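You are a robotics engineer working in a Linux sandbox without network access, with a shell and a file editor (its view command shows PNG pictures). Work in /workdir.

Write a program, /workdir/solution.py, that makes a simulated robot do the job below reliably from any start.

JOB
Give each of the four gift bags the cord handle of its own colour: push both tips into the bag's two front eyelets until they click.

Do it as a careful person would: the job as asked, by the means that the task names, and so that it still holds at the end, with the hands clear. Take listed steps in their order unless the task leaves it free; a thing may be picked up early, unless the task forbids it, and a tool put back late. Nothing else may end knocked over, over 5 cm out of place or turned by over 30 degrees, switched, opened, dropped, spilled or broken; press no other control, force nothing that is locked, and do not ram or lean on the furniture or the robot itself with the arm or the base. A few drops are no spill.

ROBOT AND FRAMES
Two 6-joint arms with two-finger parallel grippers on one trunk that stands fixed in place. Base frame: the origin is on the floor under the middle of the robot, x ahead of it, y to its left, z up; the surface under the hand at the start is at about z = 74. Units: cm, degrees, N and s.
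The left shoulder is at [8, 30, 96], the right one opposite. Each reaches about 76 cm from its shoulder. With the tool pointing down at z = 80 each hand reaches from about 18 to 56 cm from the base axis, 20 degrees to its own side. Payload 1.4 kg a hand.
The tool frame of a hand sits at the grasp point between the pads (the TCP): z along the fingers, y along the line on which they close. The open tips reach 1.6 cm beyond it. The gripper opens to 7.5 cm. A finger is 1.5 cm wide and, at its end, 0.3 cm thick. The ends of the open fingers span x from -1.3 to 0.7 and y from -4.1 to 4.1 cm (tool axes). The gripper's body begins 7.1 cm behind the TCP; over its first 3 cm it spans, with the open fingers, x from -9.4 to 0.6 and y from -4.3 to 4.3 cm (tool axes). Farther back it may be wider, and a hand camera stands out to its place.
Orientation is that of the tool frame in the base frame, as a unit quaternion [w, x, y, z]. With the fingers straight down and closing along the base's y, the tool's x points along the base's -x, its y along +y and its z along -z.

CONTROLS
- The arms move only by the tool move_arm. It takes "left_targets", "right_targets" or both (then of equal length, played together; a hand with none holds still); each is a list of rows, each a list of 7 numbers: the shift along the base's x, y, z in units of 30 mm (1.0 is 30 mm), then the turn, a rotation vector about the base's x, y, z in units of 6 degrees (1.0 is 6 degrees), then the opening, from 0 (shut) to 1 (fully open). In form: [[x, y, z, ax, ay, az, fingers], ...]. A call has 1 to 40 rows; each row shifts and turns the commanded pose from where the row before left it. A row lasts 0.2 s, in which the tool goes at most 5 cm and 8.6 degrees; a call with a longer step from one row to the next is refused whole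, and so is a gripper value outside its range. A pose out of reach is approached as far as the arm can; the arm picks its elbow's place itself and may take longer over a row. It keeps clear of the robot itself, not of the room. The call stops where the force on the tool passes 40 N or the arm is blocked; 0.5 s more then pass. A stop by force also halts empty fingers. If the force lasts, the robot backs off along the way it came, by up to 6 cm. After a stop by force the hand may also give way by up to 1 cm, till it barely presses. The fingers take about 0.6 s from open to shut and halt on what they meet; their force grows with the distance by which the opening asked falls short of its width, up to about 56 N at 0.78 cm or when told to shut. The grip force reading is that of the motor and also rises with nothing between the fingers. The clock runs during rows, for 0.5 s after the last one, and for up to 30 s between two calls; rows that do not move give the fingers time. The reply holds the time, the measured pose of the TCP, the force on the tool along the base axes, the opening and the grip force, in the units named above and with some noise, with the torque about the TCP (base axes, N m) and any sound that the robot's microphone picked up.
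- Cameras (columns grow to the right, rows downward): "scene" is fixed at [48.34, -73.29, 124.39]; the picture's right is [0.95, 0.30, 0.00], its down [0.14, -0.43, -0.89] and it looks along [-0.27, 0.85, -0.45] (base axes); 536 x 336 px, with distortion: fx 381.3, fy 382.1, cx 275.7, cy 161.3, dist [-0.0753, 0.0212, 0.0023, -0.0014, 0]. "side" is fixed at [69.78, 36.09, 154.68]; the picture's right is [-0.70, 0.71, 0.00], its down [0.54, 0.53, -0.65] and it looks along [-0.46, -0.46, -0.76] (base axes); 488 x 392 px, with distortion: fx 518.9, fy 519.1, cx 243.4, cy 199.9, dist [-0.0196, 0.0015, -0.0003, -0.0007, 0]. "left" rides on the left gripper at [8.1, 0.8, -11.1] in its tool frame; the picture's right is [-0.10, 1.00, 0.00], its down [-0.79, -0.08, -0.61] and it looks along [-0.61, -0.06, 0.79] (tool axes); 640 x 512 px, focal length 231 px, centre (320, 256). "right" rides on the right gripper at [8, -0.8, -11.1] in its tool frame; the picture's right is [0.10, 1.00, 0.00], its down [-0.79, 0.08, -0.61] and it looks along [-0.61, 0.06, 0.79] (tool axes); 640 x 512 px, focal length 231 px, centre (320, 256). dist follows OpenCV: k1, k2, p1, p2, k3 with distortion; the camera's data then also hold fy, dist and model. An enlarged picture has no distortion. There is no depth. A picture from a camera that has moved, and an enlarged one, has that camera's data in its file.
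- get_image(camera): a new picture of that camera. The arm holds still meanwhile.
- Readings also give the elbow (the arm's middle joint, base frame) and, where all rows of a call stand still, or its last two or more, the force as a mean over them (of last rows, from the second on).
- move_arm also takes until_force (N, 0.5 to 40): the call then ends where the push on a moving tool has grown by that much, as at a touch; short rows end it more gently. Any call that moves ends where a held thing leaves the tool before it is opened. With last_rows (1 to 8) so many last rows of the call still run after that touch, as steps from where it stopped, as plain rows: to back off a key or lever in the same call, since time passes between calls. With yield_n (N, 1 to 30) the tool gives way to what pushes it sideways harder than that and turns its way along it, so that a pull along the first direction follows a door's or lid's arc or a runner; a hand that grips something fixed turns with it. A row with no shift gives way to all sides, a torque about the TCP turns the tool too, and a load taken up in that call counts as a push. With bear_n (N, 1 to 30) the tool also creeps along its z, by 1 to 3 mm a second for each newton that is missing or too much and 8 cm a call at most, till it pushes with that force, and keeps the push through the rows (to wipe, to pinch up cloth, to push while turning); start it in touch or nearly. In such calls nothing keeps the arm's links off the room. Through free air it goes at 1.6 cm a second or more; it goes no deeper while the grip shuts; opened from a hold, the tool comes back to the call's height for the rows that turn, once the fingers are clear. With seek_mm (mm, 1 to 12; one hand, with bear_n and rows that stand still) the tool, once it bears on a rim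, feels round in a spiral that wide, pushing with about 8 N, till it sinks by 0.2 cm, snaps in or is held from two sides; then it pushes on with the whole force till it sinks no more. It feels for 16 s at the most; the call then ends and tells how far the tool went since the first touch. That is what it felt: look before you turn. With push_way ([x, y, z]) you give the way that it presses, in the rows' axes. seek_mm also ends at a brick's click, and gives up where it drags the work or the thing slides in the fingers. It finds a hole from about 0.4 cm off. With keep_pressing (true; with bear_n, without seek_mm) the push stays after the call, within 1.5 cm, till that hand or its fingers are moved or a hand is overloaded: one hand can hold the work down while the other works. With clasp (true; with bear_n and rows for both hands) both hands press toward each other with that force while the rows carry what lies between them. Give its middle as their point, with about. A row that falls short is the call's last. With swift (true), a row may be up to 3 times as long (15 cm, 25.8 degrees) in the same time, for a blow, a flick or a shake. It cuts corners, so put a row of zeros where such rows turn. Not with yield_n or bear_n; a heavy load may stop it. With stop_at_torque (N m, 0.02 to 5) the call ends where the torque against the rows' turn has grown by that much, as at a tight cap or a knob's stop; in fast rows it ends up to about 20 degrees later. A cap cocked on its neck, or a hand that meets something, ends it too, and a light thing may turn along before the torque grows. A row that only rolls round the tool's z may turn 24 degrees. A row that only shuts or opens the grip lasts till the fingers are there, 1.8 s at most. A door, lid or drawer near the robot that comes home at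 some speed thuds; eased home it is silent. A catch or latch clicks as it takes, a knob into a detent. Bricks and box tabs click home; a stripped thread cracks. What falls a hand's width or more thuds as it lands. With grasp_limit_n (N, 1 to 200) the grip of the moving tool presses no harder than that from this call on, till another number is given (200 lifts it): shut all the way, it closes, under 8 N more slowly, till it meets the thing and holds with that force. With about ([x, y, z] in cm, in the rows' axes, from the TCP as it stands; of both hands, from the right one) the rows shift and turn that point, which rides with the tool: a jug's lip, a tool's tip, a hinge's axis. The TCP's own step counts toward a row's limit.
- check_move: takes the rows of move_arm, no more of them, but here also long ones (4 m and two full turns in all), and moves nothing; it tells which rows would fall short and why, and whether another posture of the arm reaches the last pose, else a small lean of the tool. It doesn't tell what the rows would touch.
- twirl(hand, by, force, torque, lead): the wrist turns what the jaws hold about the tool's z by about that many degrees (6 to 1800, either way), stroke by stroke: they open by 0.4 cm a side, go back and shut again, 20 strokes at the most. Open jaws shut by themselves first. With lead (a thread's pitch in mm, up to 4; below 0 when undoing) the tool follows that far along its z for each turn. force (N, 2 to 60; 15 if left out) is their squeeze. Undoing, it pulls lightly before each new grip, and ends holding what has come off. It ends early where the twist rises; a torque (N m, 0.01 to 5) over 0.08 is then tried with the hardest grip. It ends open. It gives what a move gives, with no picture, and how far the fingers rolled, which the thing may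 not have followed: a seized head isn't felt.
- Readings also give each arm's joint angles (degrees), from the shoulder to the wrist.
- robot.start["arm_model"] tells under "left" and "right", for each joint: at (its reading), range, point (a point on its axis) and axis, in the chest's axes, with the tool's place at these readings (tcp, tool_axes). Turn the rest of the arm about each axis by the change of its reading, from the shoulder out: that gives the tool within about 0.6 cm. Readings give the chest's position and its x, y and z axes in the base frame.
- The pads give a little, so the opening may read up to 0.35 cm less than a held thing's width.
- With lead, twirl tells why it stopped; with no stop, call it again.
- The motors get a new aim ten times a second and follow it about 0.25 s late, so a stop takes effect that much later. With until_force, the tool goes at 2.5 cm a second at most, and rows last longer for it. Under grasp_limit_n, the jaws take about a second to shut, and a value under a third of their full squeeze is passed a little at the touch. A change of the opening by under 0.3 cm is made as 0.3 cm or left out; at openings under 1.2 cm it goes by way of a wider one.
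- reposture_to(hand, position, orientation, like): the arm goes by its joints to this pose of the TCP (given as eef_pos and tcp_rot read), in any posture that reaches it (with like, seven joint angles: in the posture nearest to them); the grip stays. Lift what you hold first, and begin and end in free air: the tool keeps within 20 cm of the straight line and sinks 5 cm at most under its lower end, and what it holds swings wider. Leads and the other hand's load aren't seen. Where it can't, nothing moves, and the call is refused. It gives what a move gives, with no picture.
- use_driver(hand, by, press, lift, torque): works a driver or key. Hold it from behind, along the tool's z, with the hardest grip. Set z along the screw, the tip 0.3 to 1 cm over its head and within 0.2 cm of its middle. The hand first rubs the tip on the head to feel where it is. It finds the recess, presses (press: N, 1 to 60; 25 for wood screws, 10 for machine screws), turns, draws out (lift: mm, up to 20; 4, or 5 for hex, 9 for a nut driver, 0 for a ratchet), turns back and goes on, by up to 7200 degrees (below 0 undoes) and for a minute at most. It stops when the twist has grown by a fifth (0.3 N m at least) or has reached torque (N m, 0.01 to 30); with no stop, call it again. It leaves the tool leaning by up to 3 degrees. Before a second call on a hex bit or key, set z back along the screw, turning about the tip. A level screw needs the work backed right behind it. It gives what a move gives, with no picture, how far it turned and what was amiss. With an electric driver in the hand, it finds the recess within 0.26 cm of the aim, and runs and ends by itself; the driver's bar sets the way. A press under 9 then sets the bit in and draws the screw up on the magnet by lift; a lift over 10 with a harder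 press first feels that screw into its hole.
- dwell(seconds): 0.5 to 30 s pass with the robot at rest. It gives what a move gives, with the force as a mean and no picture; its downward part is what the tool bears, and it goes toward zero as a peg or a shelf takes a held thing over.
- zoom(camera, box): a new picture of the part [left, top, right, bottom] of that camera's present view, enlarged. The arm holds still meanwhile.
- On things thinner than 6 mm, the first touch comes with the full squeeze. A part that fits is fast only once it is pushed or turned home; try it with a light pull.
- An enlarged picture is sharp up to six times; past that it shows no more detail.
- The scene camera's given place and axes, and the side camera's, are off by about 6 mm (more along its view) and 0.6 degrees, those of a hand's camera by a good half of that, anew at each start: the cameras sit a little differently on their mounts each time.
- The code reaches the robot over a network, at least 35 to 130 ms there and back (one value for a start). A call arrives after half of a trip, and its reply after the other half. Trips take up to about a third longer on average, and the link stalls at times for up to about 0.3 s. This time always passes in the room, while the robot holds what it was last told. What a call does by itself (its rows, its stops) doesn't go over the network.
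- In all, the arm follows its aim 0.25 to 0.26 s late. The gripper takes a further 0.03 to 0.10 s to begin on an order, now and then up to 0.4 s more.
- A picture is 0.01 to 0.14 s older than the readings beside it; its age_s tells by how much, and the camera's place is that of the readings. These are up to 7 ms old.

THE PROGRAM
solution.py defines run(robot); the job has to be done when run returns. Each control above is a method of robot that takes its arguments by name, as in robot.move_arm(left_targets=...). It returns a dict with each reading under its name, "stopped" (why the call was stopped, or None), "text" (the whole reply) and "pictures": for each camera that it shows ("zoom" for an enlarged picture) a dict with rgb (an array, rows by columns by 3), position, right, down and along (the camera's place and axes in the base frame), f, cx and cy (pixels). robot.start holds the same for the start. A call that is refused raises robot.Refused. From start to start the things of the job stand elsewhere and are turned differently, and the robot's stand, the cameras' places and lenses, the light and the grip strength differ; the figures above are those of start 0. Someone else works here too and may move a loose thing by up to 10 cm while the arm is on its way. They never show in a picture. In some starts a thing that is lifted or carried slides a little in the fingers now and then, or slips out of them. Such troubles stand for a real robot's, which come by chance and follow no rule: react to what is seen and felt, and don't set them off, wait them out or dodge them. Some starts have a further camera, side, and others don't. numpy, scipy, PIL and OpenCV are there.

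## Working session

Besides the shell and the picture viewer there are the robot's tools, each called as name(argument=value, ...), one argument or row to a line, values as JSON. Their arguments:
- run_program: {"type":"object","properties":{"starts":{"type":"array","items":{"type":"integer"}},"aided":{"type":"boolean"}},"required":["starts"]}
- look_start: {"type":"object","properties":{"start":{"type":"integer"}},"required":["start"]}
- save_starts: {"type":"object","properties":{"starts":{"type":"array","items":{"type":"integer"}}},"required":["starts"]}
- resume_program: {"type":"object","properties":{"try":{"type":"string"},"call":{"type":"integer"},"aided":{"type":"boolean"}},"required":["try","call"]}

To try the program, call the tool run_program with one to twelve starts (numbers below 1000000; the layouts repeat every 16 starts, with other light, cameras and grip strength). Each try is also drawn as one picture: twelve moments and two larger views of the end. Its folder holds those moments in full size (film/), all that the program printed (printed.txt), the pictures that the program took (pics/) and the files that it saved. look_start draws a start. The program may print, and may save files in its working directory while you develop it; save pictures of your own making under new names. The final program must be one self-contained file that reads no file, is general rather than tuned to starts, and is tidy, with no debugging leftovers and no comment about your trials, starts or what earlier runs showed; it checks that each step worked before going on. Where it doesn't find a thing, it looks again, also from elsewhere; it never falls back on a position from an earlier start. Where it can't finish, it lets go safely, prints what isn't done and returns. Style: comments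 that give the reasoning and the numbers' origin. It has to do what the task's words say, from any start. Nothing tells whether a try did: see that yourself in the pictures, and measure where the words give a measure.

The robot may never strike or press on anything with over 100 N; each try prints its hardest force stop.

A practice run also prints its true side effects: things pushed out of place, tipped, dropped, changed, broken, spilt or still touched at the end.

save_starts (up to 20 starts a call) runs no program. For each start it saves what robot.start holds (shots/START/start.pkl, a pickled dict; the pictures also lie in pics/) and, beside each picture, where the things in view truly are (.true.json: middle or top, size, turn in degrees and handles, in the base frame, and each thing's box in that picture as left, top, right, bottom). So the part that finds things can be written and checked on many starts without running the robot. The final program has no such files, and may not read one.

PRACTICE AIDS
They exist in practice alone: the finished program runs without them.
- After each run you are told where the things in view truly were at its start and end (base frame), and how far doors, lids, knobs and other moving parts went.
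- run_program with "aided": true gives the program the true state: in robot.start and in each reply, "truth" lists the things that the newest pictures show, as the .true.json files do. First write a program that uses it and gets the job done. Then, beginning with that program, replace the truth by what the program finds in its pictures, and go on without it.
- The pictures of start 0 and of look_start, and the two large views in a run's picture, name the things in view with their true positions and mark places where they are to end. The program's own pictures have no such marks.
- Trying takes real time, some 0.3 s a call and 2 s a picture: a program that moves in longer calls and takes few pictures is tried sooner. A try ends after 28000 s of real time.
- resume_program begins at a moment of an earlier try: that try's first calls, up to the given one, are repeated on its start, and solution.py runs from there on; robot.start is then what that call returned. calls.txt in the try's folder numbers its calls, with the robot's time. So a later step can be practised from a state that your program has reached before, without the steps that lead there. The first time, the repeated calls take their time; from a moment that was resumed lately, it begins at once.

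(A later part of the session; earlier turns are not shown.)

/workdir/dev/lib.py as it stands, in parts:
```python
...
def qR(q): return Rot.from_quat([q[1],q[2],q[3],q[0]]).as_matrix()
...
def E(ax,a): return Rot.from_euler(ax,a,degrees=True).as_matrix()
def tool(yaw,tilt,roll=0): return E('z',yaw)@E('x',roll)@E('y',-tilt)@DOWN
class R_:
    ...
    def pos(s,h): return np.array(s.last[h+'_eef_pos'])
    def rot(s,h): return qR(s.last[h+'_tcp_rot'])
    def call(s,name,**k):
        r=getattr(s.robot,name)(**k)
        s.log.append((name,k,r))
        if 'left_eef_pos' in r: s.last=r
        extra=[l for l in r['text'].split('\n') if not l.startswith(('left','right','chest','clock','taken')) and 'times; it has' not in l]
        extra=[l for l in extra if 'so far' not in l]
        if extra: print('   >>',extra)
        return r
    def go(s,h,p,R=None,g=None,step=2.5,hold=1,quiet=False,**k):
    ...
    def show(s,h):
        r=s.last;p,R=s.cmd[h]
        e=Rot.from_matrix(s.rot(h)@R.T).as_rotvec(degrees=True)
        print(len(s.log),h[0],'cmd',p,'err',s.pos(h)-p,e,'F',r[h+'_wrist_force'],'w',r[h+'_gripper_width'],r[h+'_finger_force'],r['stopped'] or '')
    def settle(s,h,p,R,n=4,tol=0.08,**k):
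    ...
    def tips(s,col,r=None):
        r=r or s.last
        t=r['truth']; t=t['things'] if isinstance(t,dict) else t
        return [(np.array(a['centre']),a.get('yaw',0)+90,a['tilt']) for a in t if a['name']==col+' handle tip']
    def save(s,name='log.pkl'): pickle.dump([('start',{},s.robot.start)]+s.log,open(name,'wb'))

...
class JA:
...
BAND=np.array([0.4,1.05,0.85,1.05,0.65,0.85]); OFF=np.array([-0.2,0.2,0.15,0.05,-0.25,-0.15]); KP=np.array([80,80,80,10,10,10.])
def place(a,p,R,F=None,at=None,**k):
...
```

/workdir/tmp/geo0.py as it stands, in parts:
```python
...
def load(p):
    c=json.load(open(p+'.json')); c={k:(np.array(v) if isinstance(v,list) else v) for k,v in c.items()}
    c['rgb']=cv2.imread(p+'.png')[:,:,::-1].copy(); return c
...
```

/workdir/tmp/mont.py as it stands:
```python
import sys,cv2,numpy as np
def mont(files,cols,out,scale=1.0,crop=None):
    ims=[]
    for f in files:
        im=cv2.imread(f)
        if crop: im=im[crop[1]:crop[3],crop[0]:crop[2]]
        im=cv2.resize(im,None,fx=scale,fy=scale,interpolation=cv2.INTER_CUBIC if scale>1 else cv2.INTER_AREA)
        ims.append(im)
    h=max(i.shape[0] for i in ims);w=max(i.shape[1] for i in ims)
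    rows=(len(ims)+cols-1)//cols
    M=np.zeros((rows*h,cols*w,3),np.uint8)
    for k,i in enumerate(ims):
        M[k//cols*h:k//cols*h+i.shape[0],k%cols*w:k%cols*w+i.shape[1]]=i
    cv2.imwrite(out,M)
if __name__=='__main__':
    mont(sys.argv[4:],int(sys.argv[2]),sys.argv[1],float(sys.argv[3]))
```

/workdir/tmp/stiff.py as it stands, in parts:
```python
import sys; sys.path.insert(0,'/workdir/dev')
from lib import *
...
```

run_program(
  starts=[0],
  aided=true,
)

```text
start 0: the program ran to its end; ended at 26 s after 24 calls; force stops 0; side effects: gift blue handle right is still touched; picture: runs/010_start0/film.png
truly, at the start (base frame, cm): red cord handle middle [30.5, -12.9, 74.3]; red handle tip middle [36.1, -8.9, 74.6], turned -76.0 degrees; red handle tip middle [37.3, -13.7, 74.6], turned -76.0 degrees; yellow cord handle middle [27.4, 8.7, 74.3]; yellow handle tip middle [34.3, 8.7, 74.6], turned -111.0 degrees; yellow handle tip middle [32.5, 4.1, 74.6], turned -111.0 degrees; blue cord handle middle [33.6, -21.2, 74.3]; blue handle tip middle [40.4, -19.6, 74.6], turned -98.0 degrees; blue handle tip middle [39.7, -24.6, 74.6], turned -98.0 degrees; green cord handle middle [32.6, -1.6, 74.3]; green handle tip middle [38.0, 2.7, 74.6], turned -73.0 degrees; green handle tip middle [39.5, -2.1, 74.6], turned -73.0 degrees; bridge middle [39.5, 34.2, 74.6], turned -90.0 degrees; bridge middle [39.5, 39.8, 74.6], turned -90.0 degrees; feed plate middle [47.5, 26.5, 75.3], turned 0.0 degrees; bearing block middle [37.3, 46.8, 75.3], turned -90.0 degrees
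truly, at the end (base frame, cm): red cord handle middle [30.5, -12.9, 74.3]; red handle tip middle [36.1, -8.9, 74.6], turned -76.0 degrees; red handle tip middle [37.3, -13.7, 74.6], turned -76.0 degrees; yellow cord handle middle [27.4, 8.7, 74.3]; yellow handle tip middle [34.3, 8.7, 74.6], turned -111.0 degrees; yellow handle tip middle [32.5, 4.1, 74.6], turned -111.0 degrees; blue cord handle middle [40.3, -20.3, 78.3]; blue handle tip middle [40.4, -19.2, 74.6], turned -98.0 degrees; blue handle tip middle [45.9, -17.8, 85.4], turned -89.0 degrees; green cord handle middle [32.6, -1.6, 74.3]; green handle tip middle [38.0, 2.7, 74.6], turned -73.0 degrees; green handle tip middle [39.5, -2.1, 74.6], turned -73.0 degrees; bridge middle [39.5, 34.2, 74.6], turned -90.0 degrees; bridge middle [39.5, 39.8, 74.6], turned -90.0 degrees; feed plate middle [47.5, 26.5, 75.3], turned 0.0 degrees; bearing block middle [37.3, 46.8, 75.3], turned -90.0 degrees
[-0.05 -0.04  0.02] [-0.15 -0.09  0.01] [-4.7, -1.0, 4.0]
5 r cmd [ 39.39 -24.29  75.52] err [-0.72 -0.17 -0.06] [-0.12  0.98  0.63] F [-2.2, -0.9, 2.0] w 1.03 56.2 
(array([ 44. , -17.8,  85.4]), -2.0, 91)
(array([ 44.3, -17.7,  85.2]), 0.0, 90)
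(array([ 44.3, -17.7,  85.2]), 0.0, 90)
0.3 [-0.09  0.11 -0.04] [ 0.1   0.08 -0.25] [-1.8, -0.3, -0.1] (array([ 44.6, -17.7,  85.3]), 0.0, 90)
0.6 [-0.22  0.08 -0.01] [0.3  0.19 0.19] [-2.7, -0.9, 0.3] (array([ 44.8, -17.7,  85.3]), 1.0, 89)
0.9 [-0.3  -0.07 -0.17] [ 0.05  0.23 -0.15] [-3.8, -0.7, 0.6] (array([ 45. , -17.9,  85.2]), 0.0, 89)
2 [-0.36  0.    0.04] [-0.16  0.08 -0.22] [-6.9, -0.6, 2.0] (array([ 45.5, -17.8,  85.4]), 0.0, 87) None
4 [-0.24 -0.02  0.12] [-0.17  0.08  0.14] [-7.2, -1.1, 0.9] (array([ 45.5, -17.8,  85.4]), 1.0, 87) None
8 [ 0.01 -0.04  0.15] [-0.   -0.39 -0.29] [-11.3, -0.9, 0.5] (array([ 45.7, -17.8,  85.4]), 1.0, 87) None
12 [ 0.11 -0.06  0.19] [-0.08 -0.54 -0.08] [-14.6, -2.0, 0.2] (array([ 45.7, -17.8,  85.4]), 1.0, 88) None
16 [ 0.2  -0.03  0.23] [ 0.04 -0.75 -0.4 ] [-15.7, -0.7, -1.2] (array([ 45.7, -17.8,  85.4]), 1.0, 88) None
20 [ 0.34 -0.07  0.32] [ 0.01 -1.01 -0.3 ] [-17.6, -0.9, -1.8] (array([ 45.8, -17.8,  85.4]), 1.0, 88) None
22 [ 0.39 -0.06  0.33] [ 0.16 -1.11 -0.37] [-18.6, -1.8, -2.2] (array([ 45.8, -17.8,  85.4]), 1.0, 88) None
24 [ 0.48 -0.07  0.34] [ 0.09 -1.37 -0.51] [-20.6, -1.7, -1.8] (array([ 45.8, -17.8,  85.4]), 1.0, 88) None
   >> ['stopped in row 2 (right hand): the arm was blocked; the commanded pose is now the measured one']
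26 [ 0.07 -0.03  0.12] [-0.04 -0.39 -0.19] [-0.8, -0.1, -1.0] (array([ 45.9, -17.8,  85.4]), 1.0, 87) stopped in row 2 (right hand): the arm was blocked; the commanded pose is now the measured one
```

```bash
cd /workdir; cat runs/010_start0/calls.txt | sed -n '14,24p' | tr '\n' ';'; cat > tmp/cmdat.py <<'E'
import sys; sys.path.insert(0,'/workdir/dev')
from lib import *
def cmd_at(f,call,h='right'):
    L=pickle.load(open(f,'rb'));s0=L[0][2]
    p,R=np.array(s0[h+'_eef_pos']),qR(s0[h+'_tcp_rot'])
    for n,k,r in L[1:call+1]:
        if n!='move_arm' or h+'_targets' not in k:continue
        for row in k[h+'_targets']:
            p=p+3*np.array(row[:3]);R=Rot.from_rotvec(6*np.array(row[3:6]),degrees=True).as_matrix()@R
        if __name__=='__main__': print(np.linalg.norm(p-r[h+'_eef_pos']).round(2),np.degrees(Rot.from_matrix(R@qR(r[h+'_tcp_rot']).T).magnitude()).round(1),p,r[h+'_wrist_force'],r[h+'_wrist_torque'],r[h+'_joint angles'])
        if r['stopped']: p,R=np.array(r[h+'_eef_pos']),qR(r[h+'_tcp_rot'])
    return [p,R]
if __name__=='__main__': cmd_at(sys.argv[1],int(sys.argv[2]))
E
python3 tmp/cmdat.py runs/010_start0/log.pkl 22 | tail -10
cat > solution.py <<'E'
import sys; sys.path.insert(0,'/workdir/dev'); sys.path.insert(0,'/workdir/tmp')
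from lib import *
from cmdat import cmd_at
def run(robot):
    r=R_(robot); h='right'; r.g[h]=0; a=JA(r,h)
    r.cmd[h]=cmd_at('/workdir/runs/010_start0/log.pkl',18)
    def rep(s): print(s,r.pos(h),r.last[h+'_wrist_force'],r.tips('blue')[1],r.last['stopped'])
    rep('start')
    R=r.rot(h);p=r.pos(h);at=p+[2.8,0,-0.75]
    for ax,an in (('y',4),('y',-4),('z',4),('z',-4),('x',8),('x',-8),('x',0)):
        Rw=E(ax,an); place(a,at+Rw@(p-at),Rw@R,[16,0,0],at); rep(ax+str(an))
    r.go(h,r.cmd[h][0],hold=15,bear_n=24,push_way=[1,0,0],quiet=True); rep('bear24')
    r.go(h,r.cmd[h][0],hold=15,bear_n=30,push_way=[1,0,0],quiet=True); rep('bear30')
    r.call('zoom',camera='scene',box=[335,180,395,230])
    r.save()
E
```

```text
14 17.2 s move_arm;15 18.1 s move_arm;16 19.3 s move_arm;17 20.3 s move_arm;18 21.4 s move_arm;19 22.6 s move_arm;20 23.6 s move_arm;21 24.5 s move_arm;22 26.0 s move_arm;23 26.2 s zoom;24 26.3 s zoom;0.79 1.3 [ 44.76 -18.29  86.19] [-3.8, -0.7, 0.6] [0.07, 0.01, -0.02] [20.6, 12.2, 0.0, 126.2, 3.4, 101.3, 14.8]
1.79 2.2 [ 46.23 -17.87  86.89] [-6.9, -0.6, 2.0] [0.08, -0.09, -0.05] [20.5, 12.9, 0.0, 124.7, 4.2, 101.4, 14.7]
3.98 7.3 [ 48.1  -17.51  88.34] [-7.2, -1.1, 0.9] [-0.01, 0.07, -0.1] [20.3, 13.0, 0.0, 124.5, 4.1, 101.3, 14.3]
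6.77 13.3 [ 50.28 -17.27  90.47] [-11.3, -0.9, 0.5] [-0.07, 0.12, -0.02] [20.2, 13.1, 0.0, 124.4, 3.5, 101.3, 14.5]
8.76 16.9 [ 51.64 -17.31  92.13] [-14.6, -2.0, 0.2] [0.04, 0.09, -0.02] [20.2, 13.2, 0.0, 124.3, 3.4, 101.4, 14.3]
11.67 23.1 [ 53.43 -16.96  94.59] [-15.7, -0.7, -1.2] [-0.02, 0.27, 0.0] [20.2, 13.3, 0.0, 124.2, 3.2, 101.5, 14.4]
14.34 28.4 [ 55.02 -17.32  97.03] [-17.6, -0.9, -1.8] [0.01, 0.3, -0.03] [20.1, 13.3, 0.0, 124.2, 3.0, 101.5, 14.3]
15.2 31.0 [ 55.41 -17.07  97.88] [-18.6, -1.8, -2.2] [-0.02, 0.32, 0.04] [20.1, 13.3, 0.0, 124.2, 2.8, 101.6, 14.4]
16.71 33.7 [ 56.12 -17.11  99.35] [-20.6, -1.7, -1.8] [0.01, 0.31, -0.01] [20.1, 13.4, 0.0, 124.1, 2.7, 101.6, 14.3]
18.75 37.9 [ 56.82 -17.26 100.88] [-0.8, -0.1, -1.0] [0.0, 0.02, 0.0] [20.2, 13.3, 0.0, 124.3, 3.5, 101.3, 14.3]
```

resume_program(
  try="010_start0",
  call=18,
  aided=true,
)

```text
start 0: the program ran to its end; ended at 37 s after 10 calls; force stops 0; side effects: gift blue handle right is still touched; picture: runs/011_start0/film.png
truly, at the start (base frame, cm): red cord handle middle [30.5, -12.9, 74.3]; red handle tip middle [36.1, -8.9, 74.6], turned -76.0 degrees; red handle tip middle [37.3, -13.7, 74.6], turned -76.0 degrees; yellow cord handle middle [27.4, 8.7, 74.3]; yellow handle tip middle [34.3, 8.7, 74.6], turned -111.0 degrees; yellow handle tip middle [32.5, 4.1, 74.6], turned -111.0 degrees; blue cord handle middle [33.6, -21.2, 74.3]; blue handle tip middle [40.4, -19.6, 74.6], turned -98.0 degrees; blue handle tip middle [39.7, -24.6, 74.6], turned -98.0 degrees; green cord handle middle [32.6, -1.6, 74.3]; green handle tip middle [38.0, 2.7, 74.6], turned -73.0 degrees; green handle tip middle [39.5, -2.1, 74.6], turned -73.0 degrees; bridge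 middle [39.5, 34.2, 74.6], turned -90.0 degrees; bridge middle [39.5, 39.8, 74.6], turned -90.0 degrees; feed plate middle [47.5, 26.5, 75.3], turned 0.0 degrees; bearing block middle [37.3, 46.8, 75.3], turned -90.0 degrees
truly, at the end (base frame, cm): red cord handle middle [30.5, -12.9, 74.3]; red handle tip middle [36.1, -8.9, 74.6], turned -76.0 degrees; red handle tip middle [37.3, -13.7, 74.6], turned -76.0 degrees; yellow cord handle middle [27.4, 8.7, 74.3]; yellow handle tip middle [34.3, 8.7, 74.6], turned -111.0 degrees; yellow handle tip middle [32.5, 4.1, 74.6], turned -111.0 degrees; blue cord handle middle [40.6, -20.3, 78.2]; blue handle tip middle [40.4, -19.2, 74.6], turned -98.0 degrees; blue handle tip middle [46.3, -17.8, 85.3], turned -90.0 degrees; green cord handle middle [32.6, -1.6, 74.3]; green handle tip middle [38.0, 2.7, 74.6], turned -73.0 degrees; green handle tip middle [39.5, -2.1, 74.6], turned -73.0 degrees; bridge middle [39.5, 34.2, 74.6], turned -90.0 degrees; bridge middle [39.5, 39.8, 74.6], turned -90.0 degrees; feed plate middle [47.5, 26.5, 75.3], turned 0.0 degrees; bearing block middle [37.3, 46.8, 75.3], turned -90.0 degrees
start [ 45.15 -18.    86.48] [-14.4, -2.3, -0.2] (array([ 45.7, -17.8,  85.4]), 1.0, 88) None
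y4 [ 45.3  -18.04  86.61] [-19.0, -0.9, -2.3] (array([ 45.8, -17.8,  85.4]), 0.0, 85) None
y-4 [ 45.18 -17.99  86.36] [-12.5, 0.5, 1.1] (array([ 45.9, -17.8,  85.3]), 0.0, 91) None
z4 [ 45.28 -18.23  86.42] [-19.7, -1.0, -2.0] (array([ 45.9, -17.9,  85.3]), 4.0, 89) None
z-4 [ 45.29 -17.83  86.43] [-18.8, -2.9, -0.8] (array([ 45.9, -17.7,  85.3]), -3.0, 88) None
x8 [ 45.52 -18.19  86.55] [-11.5, 2.5, 0.2] (array([ 46.1, -17.8,  85.4]), 0.0, 88) None
   >> ['heard: snap']
x-8 [ 45.51 -17.86  86.39] [-17.5, -3.0, -2.4] (array([ 46.2, -17.8,  85.3]), 0.0, 89) None
x0 [ 45.69 -18.    86.5 ] [-11.3, 1.7, -1.1] (array([ 46.3, -17.8,  85.3]), 0.0, 88) None
bear24 [ 45.93 -18.05  86.39] [-27.0, -2.0, 4.7] (array([ 46.3, -17.8,  85.3]), 0.0, 89) None
bear30 [ 46.15 -18.04  86.35] [-33.0, -2.2, 11.9] (array([ 46.3, -17.8,  85.3]), 0.0, 90) None
```

```bash
cd /workdir
cat > solution.py <<'E'
import sys; sys.path.insert(0,'/workdir/dev')
from lib import *
def run(robot):
    r=R_(robot); rng=np.random.default_rng(1)
    for h,sg in (('left',1),('right',-1)): r.go(h,[27,38*sg,101],tool(0,0),quiet=True)
    for h,sg in (('left',1),('right',-1)):
        for y in (18,6):
            r.go(h,[38,y*sg+2,93],tool(0,32),quiet=True,g=1)
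            r.call('get_image',camera=h)
            r.call('zoom',camera=h,box=[180,60,460,284])
        for i in range(14):
            p=[rng.uniform(31,39),sg*rng.uniform(-4,24),rng.uniform(79,92)]
            r.go(h,p,tool(rng.uniform(-30,30)-sg*5,rng.uniform(20,42),rng.uniform(-12,12)),quiet=True,g=0.35)
            r.call('get_image',camera=h)
        r.go(h,[30,20*sg,98],tool(0,0),quiet=True)
        r.go(h,[27,38*sg,101],tool(0,0),quiet=True)
    r.save()
E
```

```text
(no output)
```

run_program(
  starts=[0,20,43,77],
)

```text
start 0: the program ran to its end; ended at 81 s after 74 calls; force stops 0; side effects: none; picture: runs/012_start0/film.png
truly, at the start (base frame, cm): red cord handle middle [30.5, -12.9, 74.3]; red handle tip middle [36.1, -8.9, 74.6], turned -76.0 degrees; red handle tip middle [37.3, -13.7, 74.6], turned -76.0 degrees; yellow cord handle middle [27.4, 8.7, 74.3]; yellow handle tip middle [34.3, 8.7, 74.6], turned -111.0 degrees; yellow handle tip middle [32.5, 4.1, 74.6], turned -111.0 degrees; blue cord handle middle [33.6, -21.2, 74.3]; blue handle tip middle [40.4, -19.6, 74.6], turned -98.0 degrees; blue handle tip middle [39.7, -24.6, 74.6], turned -98.0 degrees; green cord handle middle [32.6, -1.6, 74.3]; green handle tip middle [38.0, 2.7, 74.6], turned -73.0 degrees; green handle tip middle [39.5, -2.1, 74.6], turned -73.0 degrees; bridge middle [39.5, 34.2, 74.6], turned -90.0 degrees; bridge middle [39.5, 39.8, 74.6], turned -90.0 degrees; feed plate middle [47.5, 26.5, 75.3], turned 0.0 degrees; bearing block middle [37.3, 46.8, 75.3], turned -90.0 degrees
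truly, at the end (base frame, cm): red cord handle middle [30.5, -12.9, 74.3]; red handle tip middle [36.1, -8.9, 74.6], turned -76.0 degrees; red handle tip middle [37.3, -13.7, 74.6], turned -76.0 degrees; yellow cord handle middle [27.4, 8.7, 74.3]; yellow handle tip middle [34.3, 8.7, 74.6], turned -111.0 degrees; yellow handle tip middle [32.5, 4.1, 74.6], turned -111.0 degrees; blue cord handle middle [33.6, -21.2, 74.3]; blue handle tip middle [40.4, -19.6, 74.6], turned -98.0 degrees; blue handle tip middle [39.7, -24.6, 74.6], turned -98.0 degrees; green cord handle middle [32.6, -1.6, 74.3]; green handle tip middle [38.0, 2.7, 74.6], turned -73.0 degrees; green handle tip middle [39.5, -2.1, 74.6], turned -73.0 degrees; bearing block middle [37.3, 46.8, 75.3], turned -90.0 degrees; bridge middle [39.5, 39.8, 74.6], turned -90.0 degrees; bridge middle [39.5, 34.2, 74.6], turned -90.0 degrees; feed plate middle [47.5, 26.5, 75.3], turned 0.0 degrees

start 20: the program ran to its end; ended at 83 s after 74 calls; force stops 0; side effects: none; picture: runs/012_start20/film.png
truly, at the start (base frame, cm): red cord handle middle [32.4, -3.3, 74.3]; red handle tip middle [38.0, 0.8, 74.6], turned -74.0 degrees; red handle tip middle [39.3, -4.0, 74.6], turned -74.0 degrees; yellow cord handle middle [41.1, 24.5, 74.3]; yellow handle tip middle [47.9, 23.3, 74.6], turned -120.0 degrees; yellow handle tip middle [45.4, 19.0, 74.6], turned -120.0 degrees; blue cord handle middle [35.9, -18.4, 74.3]; blue handle tip middle [42.8, -17.9, 74.6], turned -107.0 degrees; blue handle tip middle [41.3, -22.7, 74.6], turned -107.0 degrees; green cord handle middle [41.5, 2.2, 74.3]; green handle tip middle [46.3, 2.4, 74.6], turned -80.0 degrees; green handle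 tip middle [47.2, -2.5, 74.6], turned -80.0 degrees
truly, at the end (base frame, cm): red cord handle middle [32.4, -3.3, 74.3]; red handle tip middle [38.0, 0.8, 74.6], turned -74.0 degrees; red handle tip middle [39.3, -4.0, 74.6], turned -74.0 degrees; yellow cord handle middle [41.1, 24.5, 74.3]; yellow handle tip middle [47.9, 23.3, 74.6], turned -120.0 degrees; yellow handle tip middle [45.4, 19.0, 74.6], turned -120.0 degrees; blue cord handle middle [35.9, -18.4, 74.3]; blue handle tip middle [42.8, -17.9, 74.6], turned -107.0 degrees; blue handle tip middle [41.3, -22.7, 74.6], turned -107.0 degrees; green cord handle middle [41.5, 2.2, 74.3]; green handle tip middle [46.3, 2.4, 74.6], turned -80.0 degrees; green handle tip middle [47.2, -2.5, 74.6], turned -80.0 degrees; bridge middle [44.5, 44.2, 74.6], turned -90.0 degrees; bridge middle [44.5, 49.8, 74.6], turned -90.0 degrees; bearing block middle [42.3, 56.8, 75.3], turned -90.0 degrees; feed plate middle [52.5, 36.5, 75.3], turned 0.0 degrees

start 43: the program ran to its end; ended at 89 s after 74 calls; force stops 0; side effects: none; picture: runs/012_start43/film.png
truly, at the start (base frame, cm): red cord handle middle [35.3, -3.8, 74.3]; red handle tip middle [40.7, 0.5, 74.6], turned -72.0 degrees; red handle tip middle [42.2, -4.2, 74.6], turned -72.0 degrees; yellow cord handle middle [30.6, 9.1, 74.0]; yellow handle tip middle [36.7, 12.1, 74.6], turned -86.0 degrees; yellow handle tip middle [37.1, 7.1, 74.6], turned -86.0 degrees; blue cord handle middle [35.6, -16.5, 74.3]; blue handle tip middle [42.5, -17.5, 74.6], turned -119.0 degrees; blue handle tip middle [40.0, -21.9, 74.6], turned -119.0 degrees; green cord handle middle [37.8, 8.5, 74.3]; green handle tip middle [42.9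, 13.3, 74.6], turned -76.0 degrees; green handle tip middle [44.1, 8.5, 74.6], turned -76.0 degrees
truly, at the end (base frame, cm): red cord handle middle [35.3, -3.8, 74.3]; red handle tip middle [40.7, 0.5, 74.6], turned -72.0 degrees; red handle tip middle [42.2, -4.2, 74.6], turned -72.0 degrees; yellow cord handle middle [30.6, 9.1, 74.0]; yellow handle tip middle [36.7, 12.1, 74.6], turned -86.0 degrees; yellow handle tip middle [37.1, 7.1, 74.6], turned -86.0 degrees; blue cord handle middle [35.6, -16.5, 74.3]; blue handle tip middle [42.5, -17.5, 74.6], turned -119.0 degrees; blue handle tip middle [40.0, -21.9, 74.6], turned -119.0 degrees; green cord handle middle [37.8, 8.5, 74.3]; green handle tip middle [42.9, 13.3, 74.6], turned -76.0 degrees; green handle tip middle [44.1, 8.5, 74.6], turned -76.0 degrees; bridge middle [44.5, 44.2, 74.6], turned -90.0 degrees; bridge middle [44.5, 49.8, 74.6], turned -90.0 degrees; feed plate middle [52.5, 36.5, 75.3], turned 0.0 degrees; side cheek middle [60.0, 45.0, 78.1], turned -90.0 degrees

start 77: the program ran to its end; ended at 84 s after 74 calls; force stops 0; side effects: none; picture: runs/012_start77/film.png
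truly, at the start (base frame, cm): red cord handle middle [37.0, -2.6, 74.3]; red handle tip middle [42.8, 1.1, 74.6], turned -79.0 degrees; red handle tip middle [43.8, -3.8, 74.6], turned -79.0 degrees; yellow cord handle middle [32.3, 10.8, 74.3]; yellow handle tip middle [38.7, 13.4, 74.6], turned -89.0 degrees; yellow handle tip middle [38.8, 8.4, 74.6], turned -89.0 degrees; blue cord handle middle [37.7, -19.8, 74.3]; blue handle tip middle [44.6, -20.3, 74.6], turned -116.0 degrees; blue handle tip middle [42.5, -24.8, 74.6], turned -116.0 degrees; green cord handle middle [39.8, 4.8, 74.3]; green handle tip middle [44.5, 9.8, 74.6], turned -65.0 degrees; green handle tip middle [46.7, 5.3, 74.6], turned -65.0 degrees; feed plate middle [52.5, 36.5, 75.3], turned 0.0 degrees; bridge middle [44.5, 44.2, 74.6], turned -90.0 degrees
truly, at the end (base frame, cm): red cord handle middle [37.0, -2.6, 74.3]; red handle tip middle [42.8, 1.1, 74.6], turned -79.0 degrees; red handle tip middle [43.8, -3.8, 74.6], turned -79.0 degrees; yellow cord handle middle [32.3, 10.8, 74.3]; yellow handle tip middle [38.7, 13.4, 74.6], turned -89.0 degrees; yellow handle tip middle [38.8, 8.4, 74.6], turned -89.0 degrees; blue cord handle middle [37.7, -19.8, 74.3]; blue handle tip middle [44.6, -20.3, 74.6], turned -116.0 degrees; blue handle tip middle [42.5, -24.8, 74.6], turned -116.0 degrees; green cord handle middle [39.8, 4.8, 74.3]; green handle tip middle [44.5, 9.8, 74.6], turned -65.0 degrees; green handle tip middle [46.7, 5.3, 74.6], turned -65.0 degrees; feed plate middle [52.5, 36.5, 75.3], turned 0.0 degrees; side cheek middle [60.0, 45.0, 78.1], turned -90.0 degrees; side cheek middle [60.0, 50.8, 78.1], turned -90.0 degrees
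```

```bash
cd /workdir; python3 -c "
import sys,glob; sys.path.insert(0,'tmp')
from mont import mont
fs=[]
for s in (0,20,43,77):
    z=sorted(glob.glob(f'runs/012_start{s}/pics/*zoom.png')); fs+=[z[0],z[2],z[1]]
mont(fs,3,'tmp/a.png',0.8)
"
```

```text
(no output)
```

View /workdir/tmp/a.png

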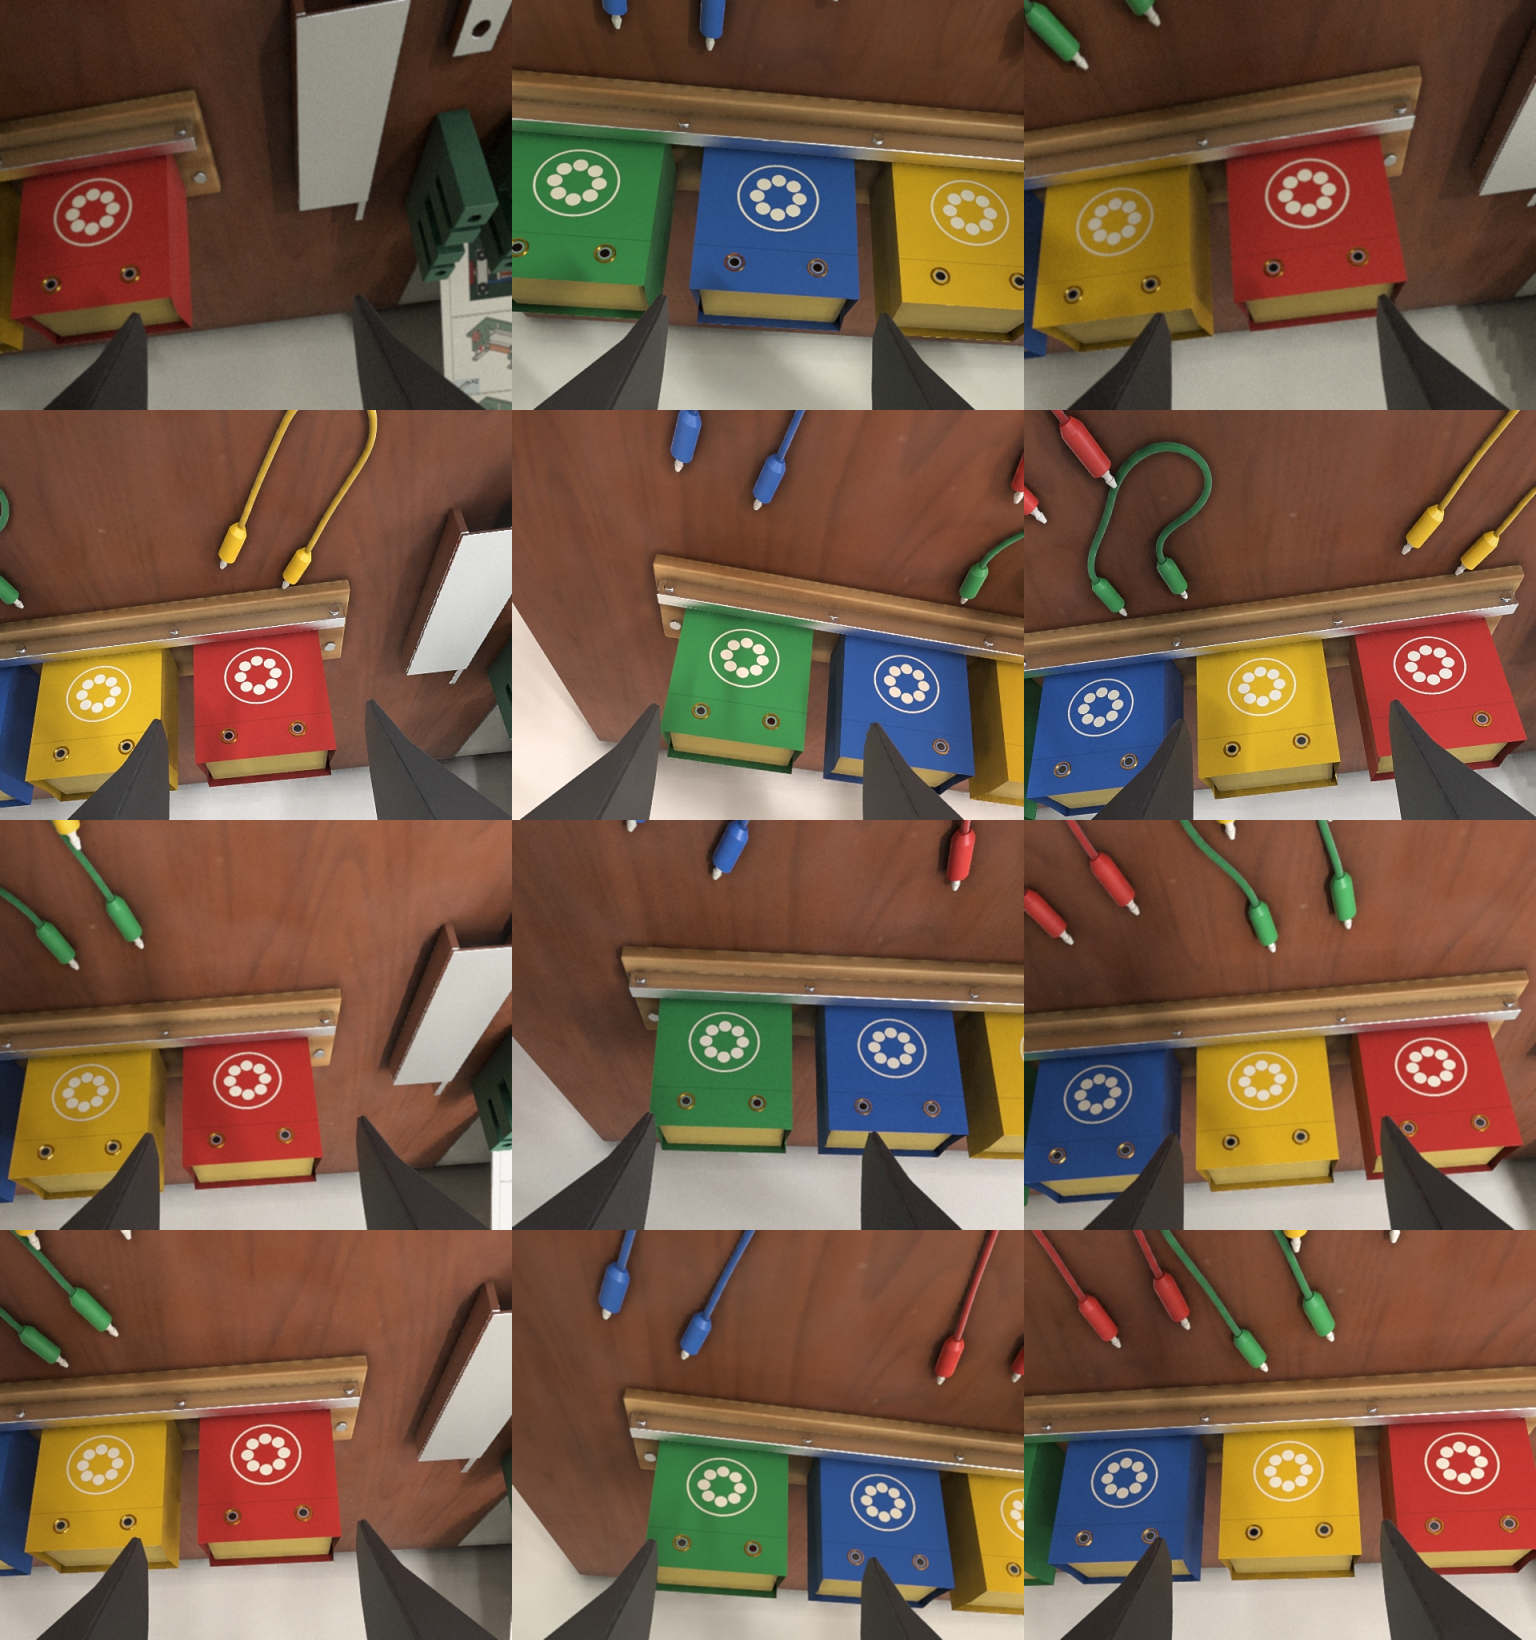

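```bash
cd /workdir; cat > tmp/geo1.py <<'E'
import sys,glob; sys.path.insert(0,'/workdir/tmp');sys.path.insert(0,'/workdir/dev')
from geo0 import *
np.set_printoptions(precision=3,suppress=True,linewidth=200)
def emblems(c):
    im=c['rgb'].astype(np.float32); w=cv2.GaussianBlur(im.min(2),(0,0),0.6)
    hi=cv2.dilate(w,np.ones((25,25)));lo=cv2.erode(w,np.ones((25,25)))
    m=((w>(hi+lo)/2)&(hi-lo>40)).astype(np.uint8)
    n,l,st,ce=cv2.connectedComponentsWithStats(m,connectivity=4)
    ok=[i for i in range(1,n) if 60<st[i,4]<500 and st[i,4]>0.62*st[i,2]*st[i,3] and max(st[i,2:4])<1.6*min(st[i,2:4])]
    out=[];used=set()
    for i in ok:
        if i in used: continue
        r=np.sqrt(st[i,4]/np.pi)
        g=[j for j in ok if np.linalg.norm(ce[j]-ce[i])<8.5*r]
        if len(g)==8:
            used|=set(g);P=ce[g];cen=P.mean(0)
            a=np.arctan2(P[:,1]-cen[1],P[:,0]-cen[0]);k=np.round(a/(np.pi/4)).astype(int)%8
            if len(set(k))==8: out.append((P[np.argsort(k)],st[g,4][np.argsort(k)]))
    return out
def holes(c,guess):
    im=c['rgb'].astype(np.float32);w=cv2.GaussianBlur(im.min(2),(0,0),0.6)
    best=None
    for r in np.arange(4,8,0.5):
        y,x=np.mgrid[-10:11,-10:11];t=np.exp(-((np.hypot(x,y/0.88)-r)/0.9)**2).astype(np.float32)
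        u,v=np.round(guess).astype(int)
        if u<24 or v<24 or u>615 or v>487: return None
        s=cv2.matchTemplate(w[v-22:v+23,u-22:u+23],t,cv2.TM_CCOEFF_NORMED)
        j,i=np.unravel_index(s.argmax(),s.shape)
        if 0<i<24 and 0<j<24 and(best is None or s[j,i]>best[0]):
            f=lambda a,b,c:0.5*(a-c)/(a-2*b+c)
            best=(s[j,i],np.array([u-12+i+f(*s[j,i-1:i+2]),v-12+j+f(*s[j-1:j+2,i])]))
    return best[1] if best and best[0]>0.55 else None
def proj(c,X,x):
    Rm=Rot.from_rotvec(x[3:]).as_matrix()@np.array([c['right'],c['down'],c['along']]).T
    Y=(X-c['position']-x[:3])@Rm
    return Y[:,:2]/Y[:,2:]*c['f']+[c['cx']-0.5,c['cy']-0.5]
def bag(c,P):
    u,v=P.mean(0).astype(int);p=np.median(c['rgb'][v-2:v+3,u-2:u+3].reshape(-1,3),0)
    return 1 if p[2]>p[0] and p[2]>p[1] else 0 if p[1]>p[0] else 2 if p[1]>0.55*p[0] else 3
def model(g,b):
    rd,dz,off=g[0],g[1],g[2];y=[0,g[3],g[4],g[5]][b];a=np.arange(8)*np.pi/4
    x=[0,g[7],g[8],0][b]
    return np.array([[x,y+off+rd*np.cos(t),-dz+rd*g[6]*np.sin(t)] for t in a]+[[x,y-2.5,0],[x,y+2.5,0]])
for s in (0,20,43,77):
    obs=[];cams=[];x0=[]
    g0=np.array([1.3,5.3,0,11,22,33,1,0,0])
    for f in sorted(glob.glob(f'runs/012_start{s}/pics/*zoom.png')):
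        c=load(f[:-4]);E=emblems(c)
        if not E: continue
        k=len(cams);cams.append(c)
        for P,A in E:
            b=bag(c,P);M=model(g0,b)
            H,_=cv2.findHomography(M[:8,1:],P)
            e=cv2.perspectiveTransform(M[None,8:,1:],H)[0]
            for i in range(8): obs.append((k,b,i,P[i]))
            for i in range(2):
                h=holes(c,e[i])
                if h is not None: obs.append((k,b,8+i,h))
        x0.append([-50,22,-85,0,0,0])
    def res(x):
        g=x[:9];X=x[9:].reshape(-1,6)
        return np.concatenate([proj(cams[k],model(g,b)[i:i+1],X[k])[0]-p for k,b,i,p in obs])
    R=least_squares(res,np.r_[g0,np.ravel(x0)],loss='soft_l1',f_scale=0.3)
    print(s,len(obs),sum(o[2]>7 for o in obs),R.x[:9],np.sqrt(np.mean(R.fun**2)),np.median(np.abs(R.fun)))
    X=R.x[9:].reshape(-1,6);print(np.c_[-X[:,:3],np.degrees(X[:,3:])])
E
python3 tmp/geo1.py
```

```text
0 27 3 [ 1.368  4.986 -0.005  8.996 22.    34.452  0.974 -0.041 -0.   ] 0.08436047279136745 0.05296200110848304
[[ 47.534 -28.084  85.069   0.306  -0.936  -1.836]
 [ 47.637 -24.579  85.186   0.338  -1.253  -1.809]]
20 66 10 [ 1.355  4.958  0.001 12.6   25.191 37.785  0.977 -0.007 -0.007] 0.07646733337899464 0.047047400735444
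[[ 52.292 -17.85   84.584   1.713   2.907   0.574]
 [ 52.127 -18.225  84.855   2.838   2.086   0.421]
 [ 51.963 -17.518  85.     -3.638   0.676   1.464]
 [ 51.875 -17.52   85.232  -4.144  -0.179   1.5  ]]Traceback (most recent call last):
  File "/workdir/tmp/geo1.py", line 63, in <module>
    R=least_squares(res,np.r_[g0,np.ravel(x0)],loss='soft_l1',f_scale=0.3)
    return func(*args, **kwargs)
    vector_fun = VectorFunction(
        fun_wrapped,
    ...<6 lines>...
        workers=workers
    )
    self._update_fun()
    ~~~~~~~~~~~~~~~~^^
    self.f = self.fun_wrapped(xp_copy(self.x))
             ~~~~~~~~~~~~~~~~^^^^^^^^^^^^^^^^^
    return np.atleast_1d(self.fun(x))
                         ~~~~~~~~^^^
    return self.f(x, *self.args, **self.kwargs)
           ~~~~~~^^^^^^^^^^^^^^^^^^^^^^^^^^^^^^
  File "/workdir/tmp/geo1.py", line 62, in res
    return np.concatenate([proj(cams[k],model(g,b)[i:i+1],X[k])[0]-p for k,b,i,p in obs])
           ~~~~~~~~~~~~~~^^^^^^^^^^^^^^^^^^^^^^^^^^^^^^^^^^^^^^^^^^^^^^^^^^^^^^^^^^^^^^^^
ValueError: need at least one array to concatenate
```

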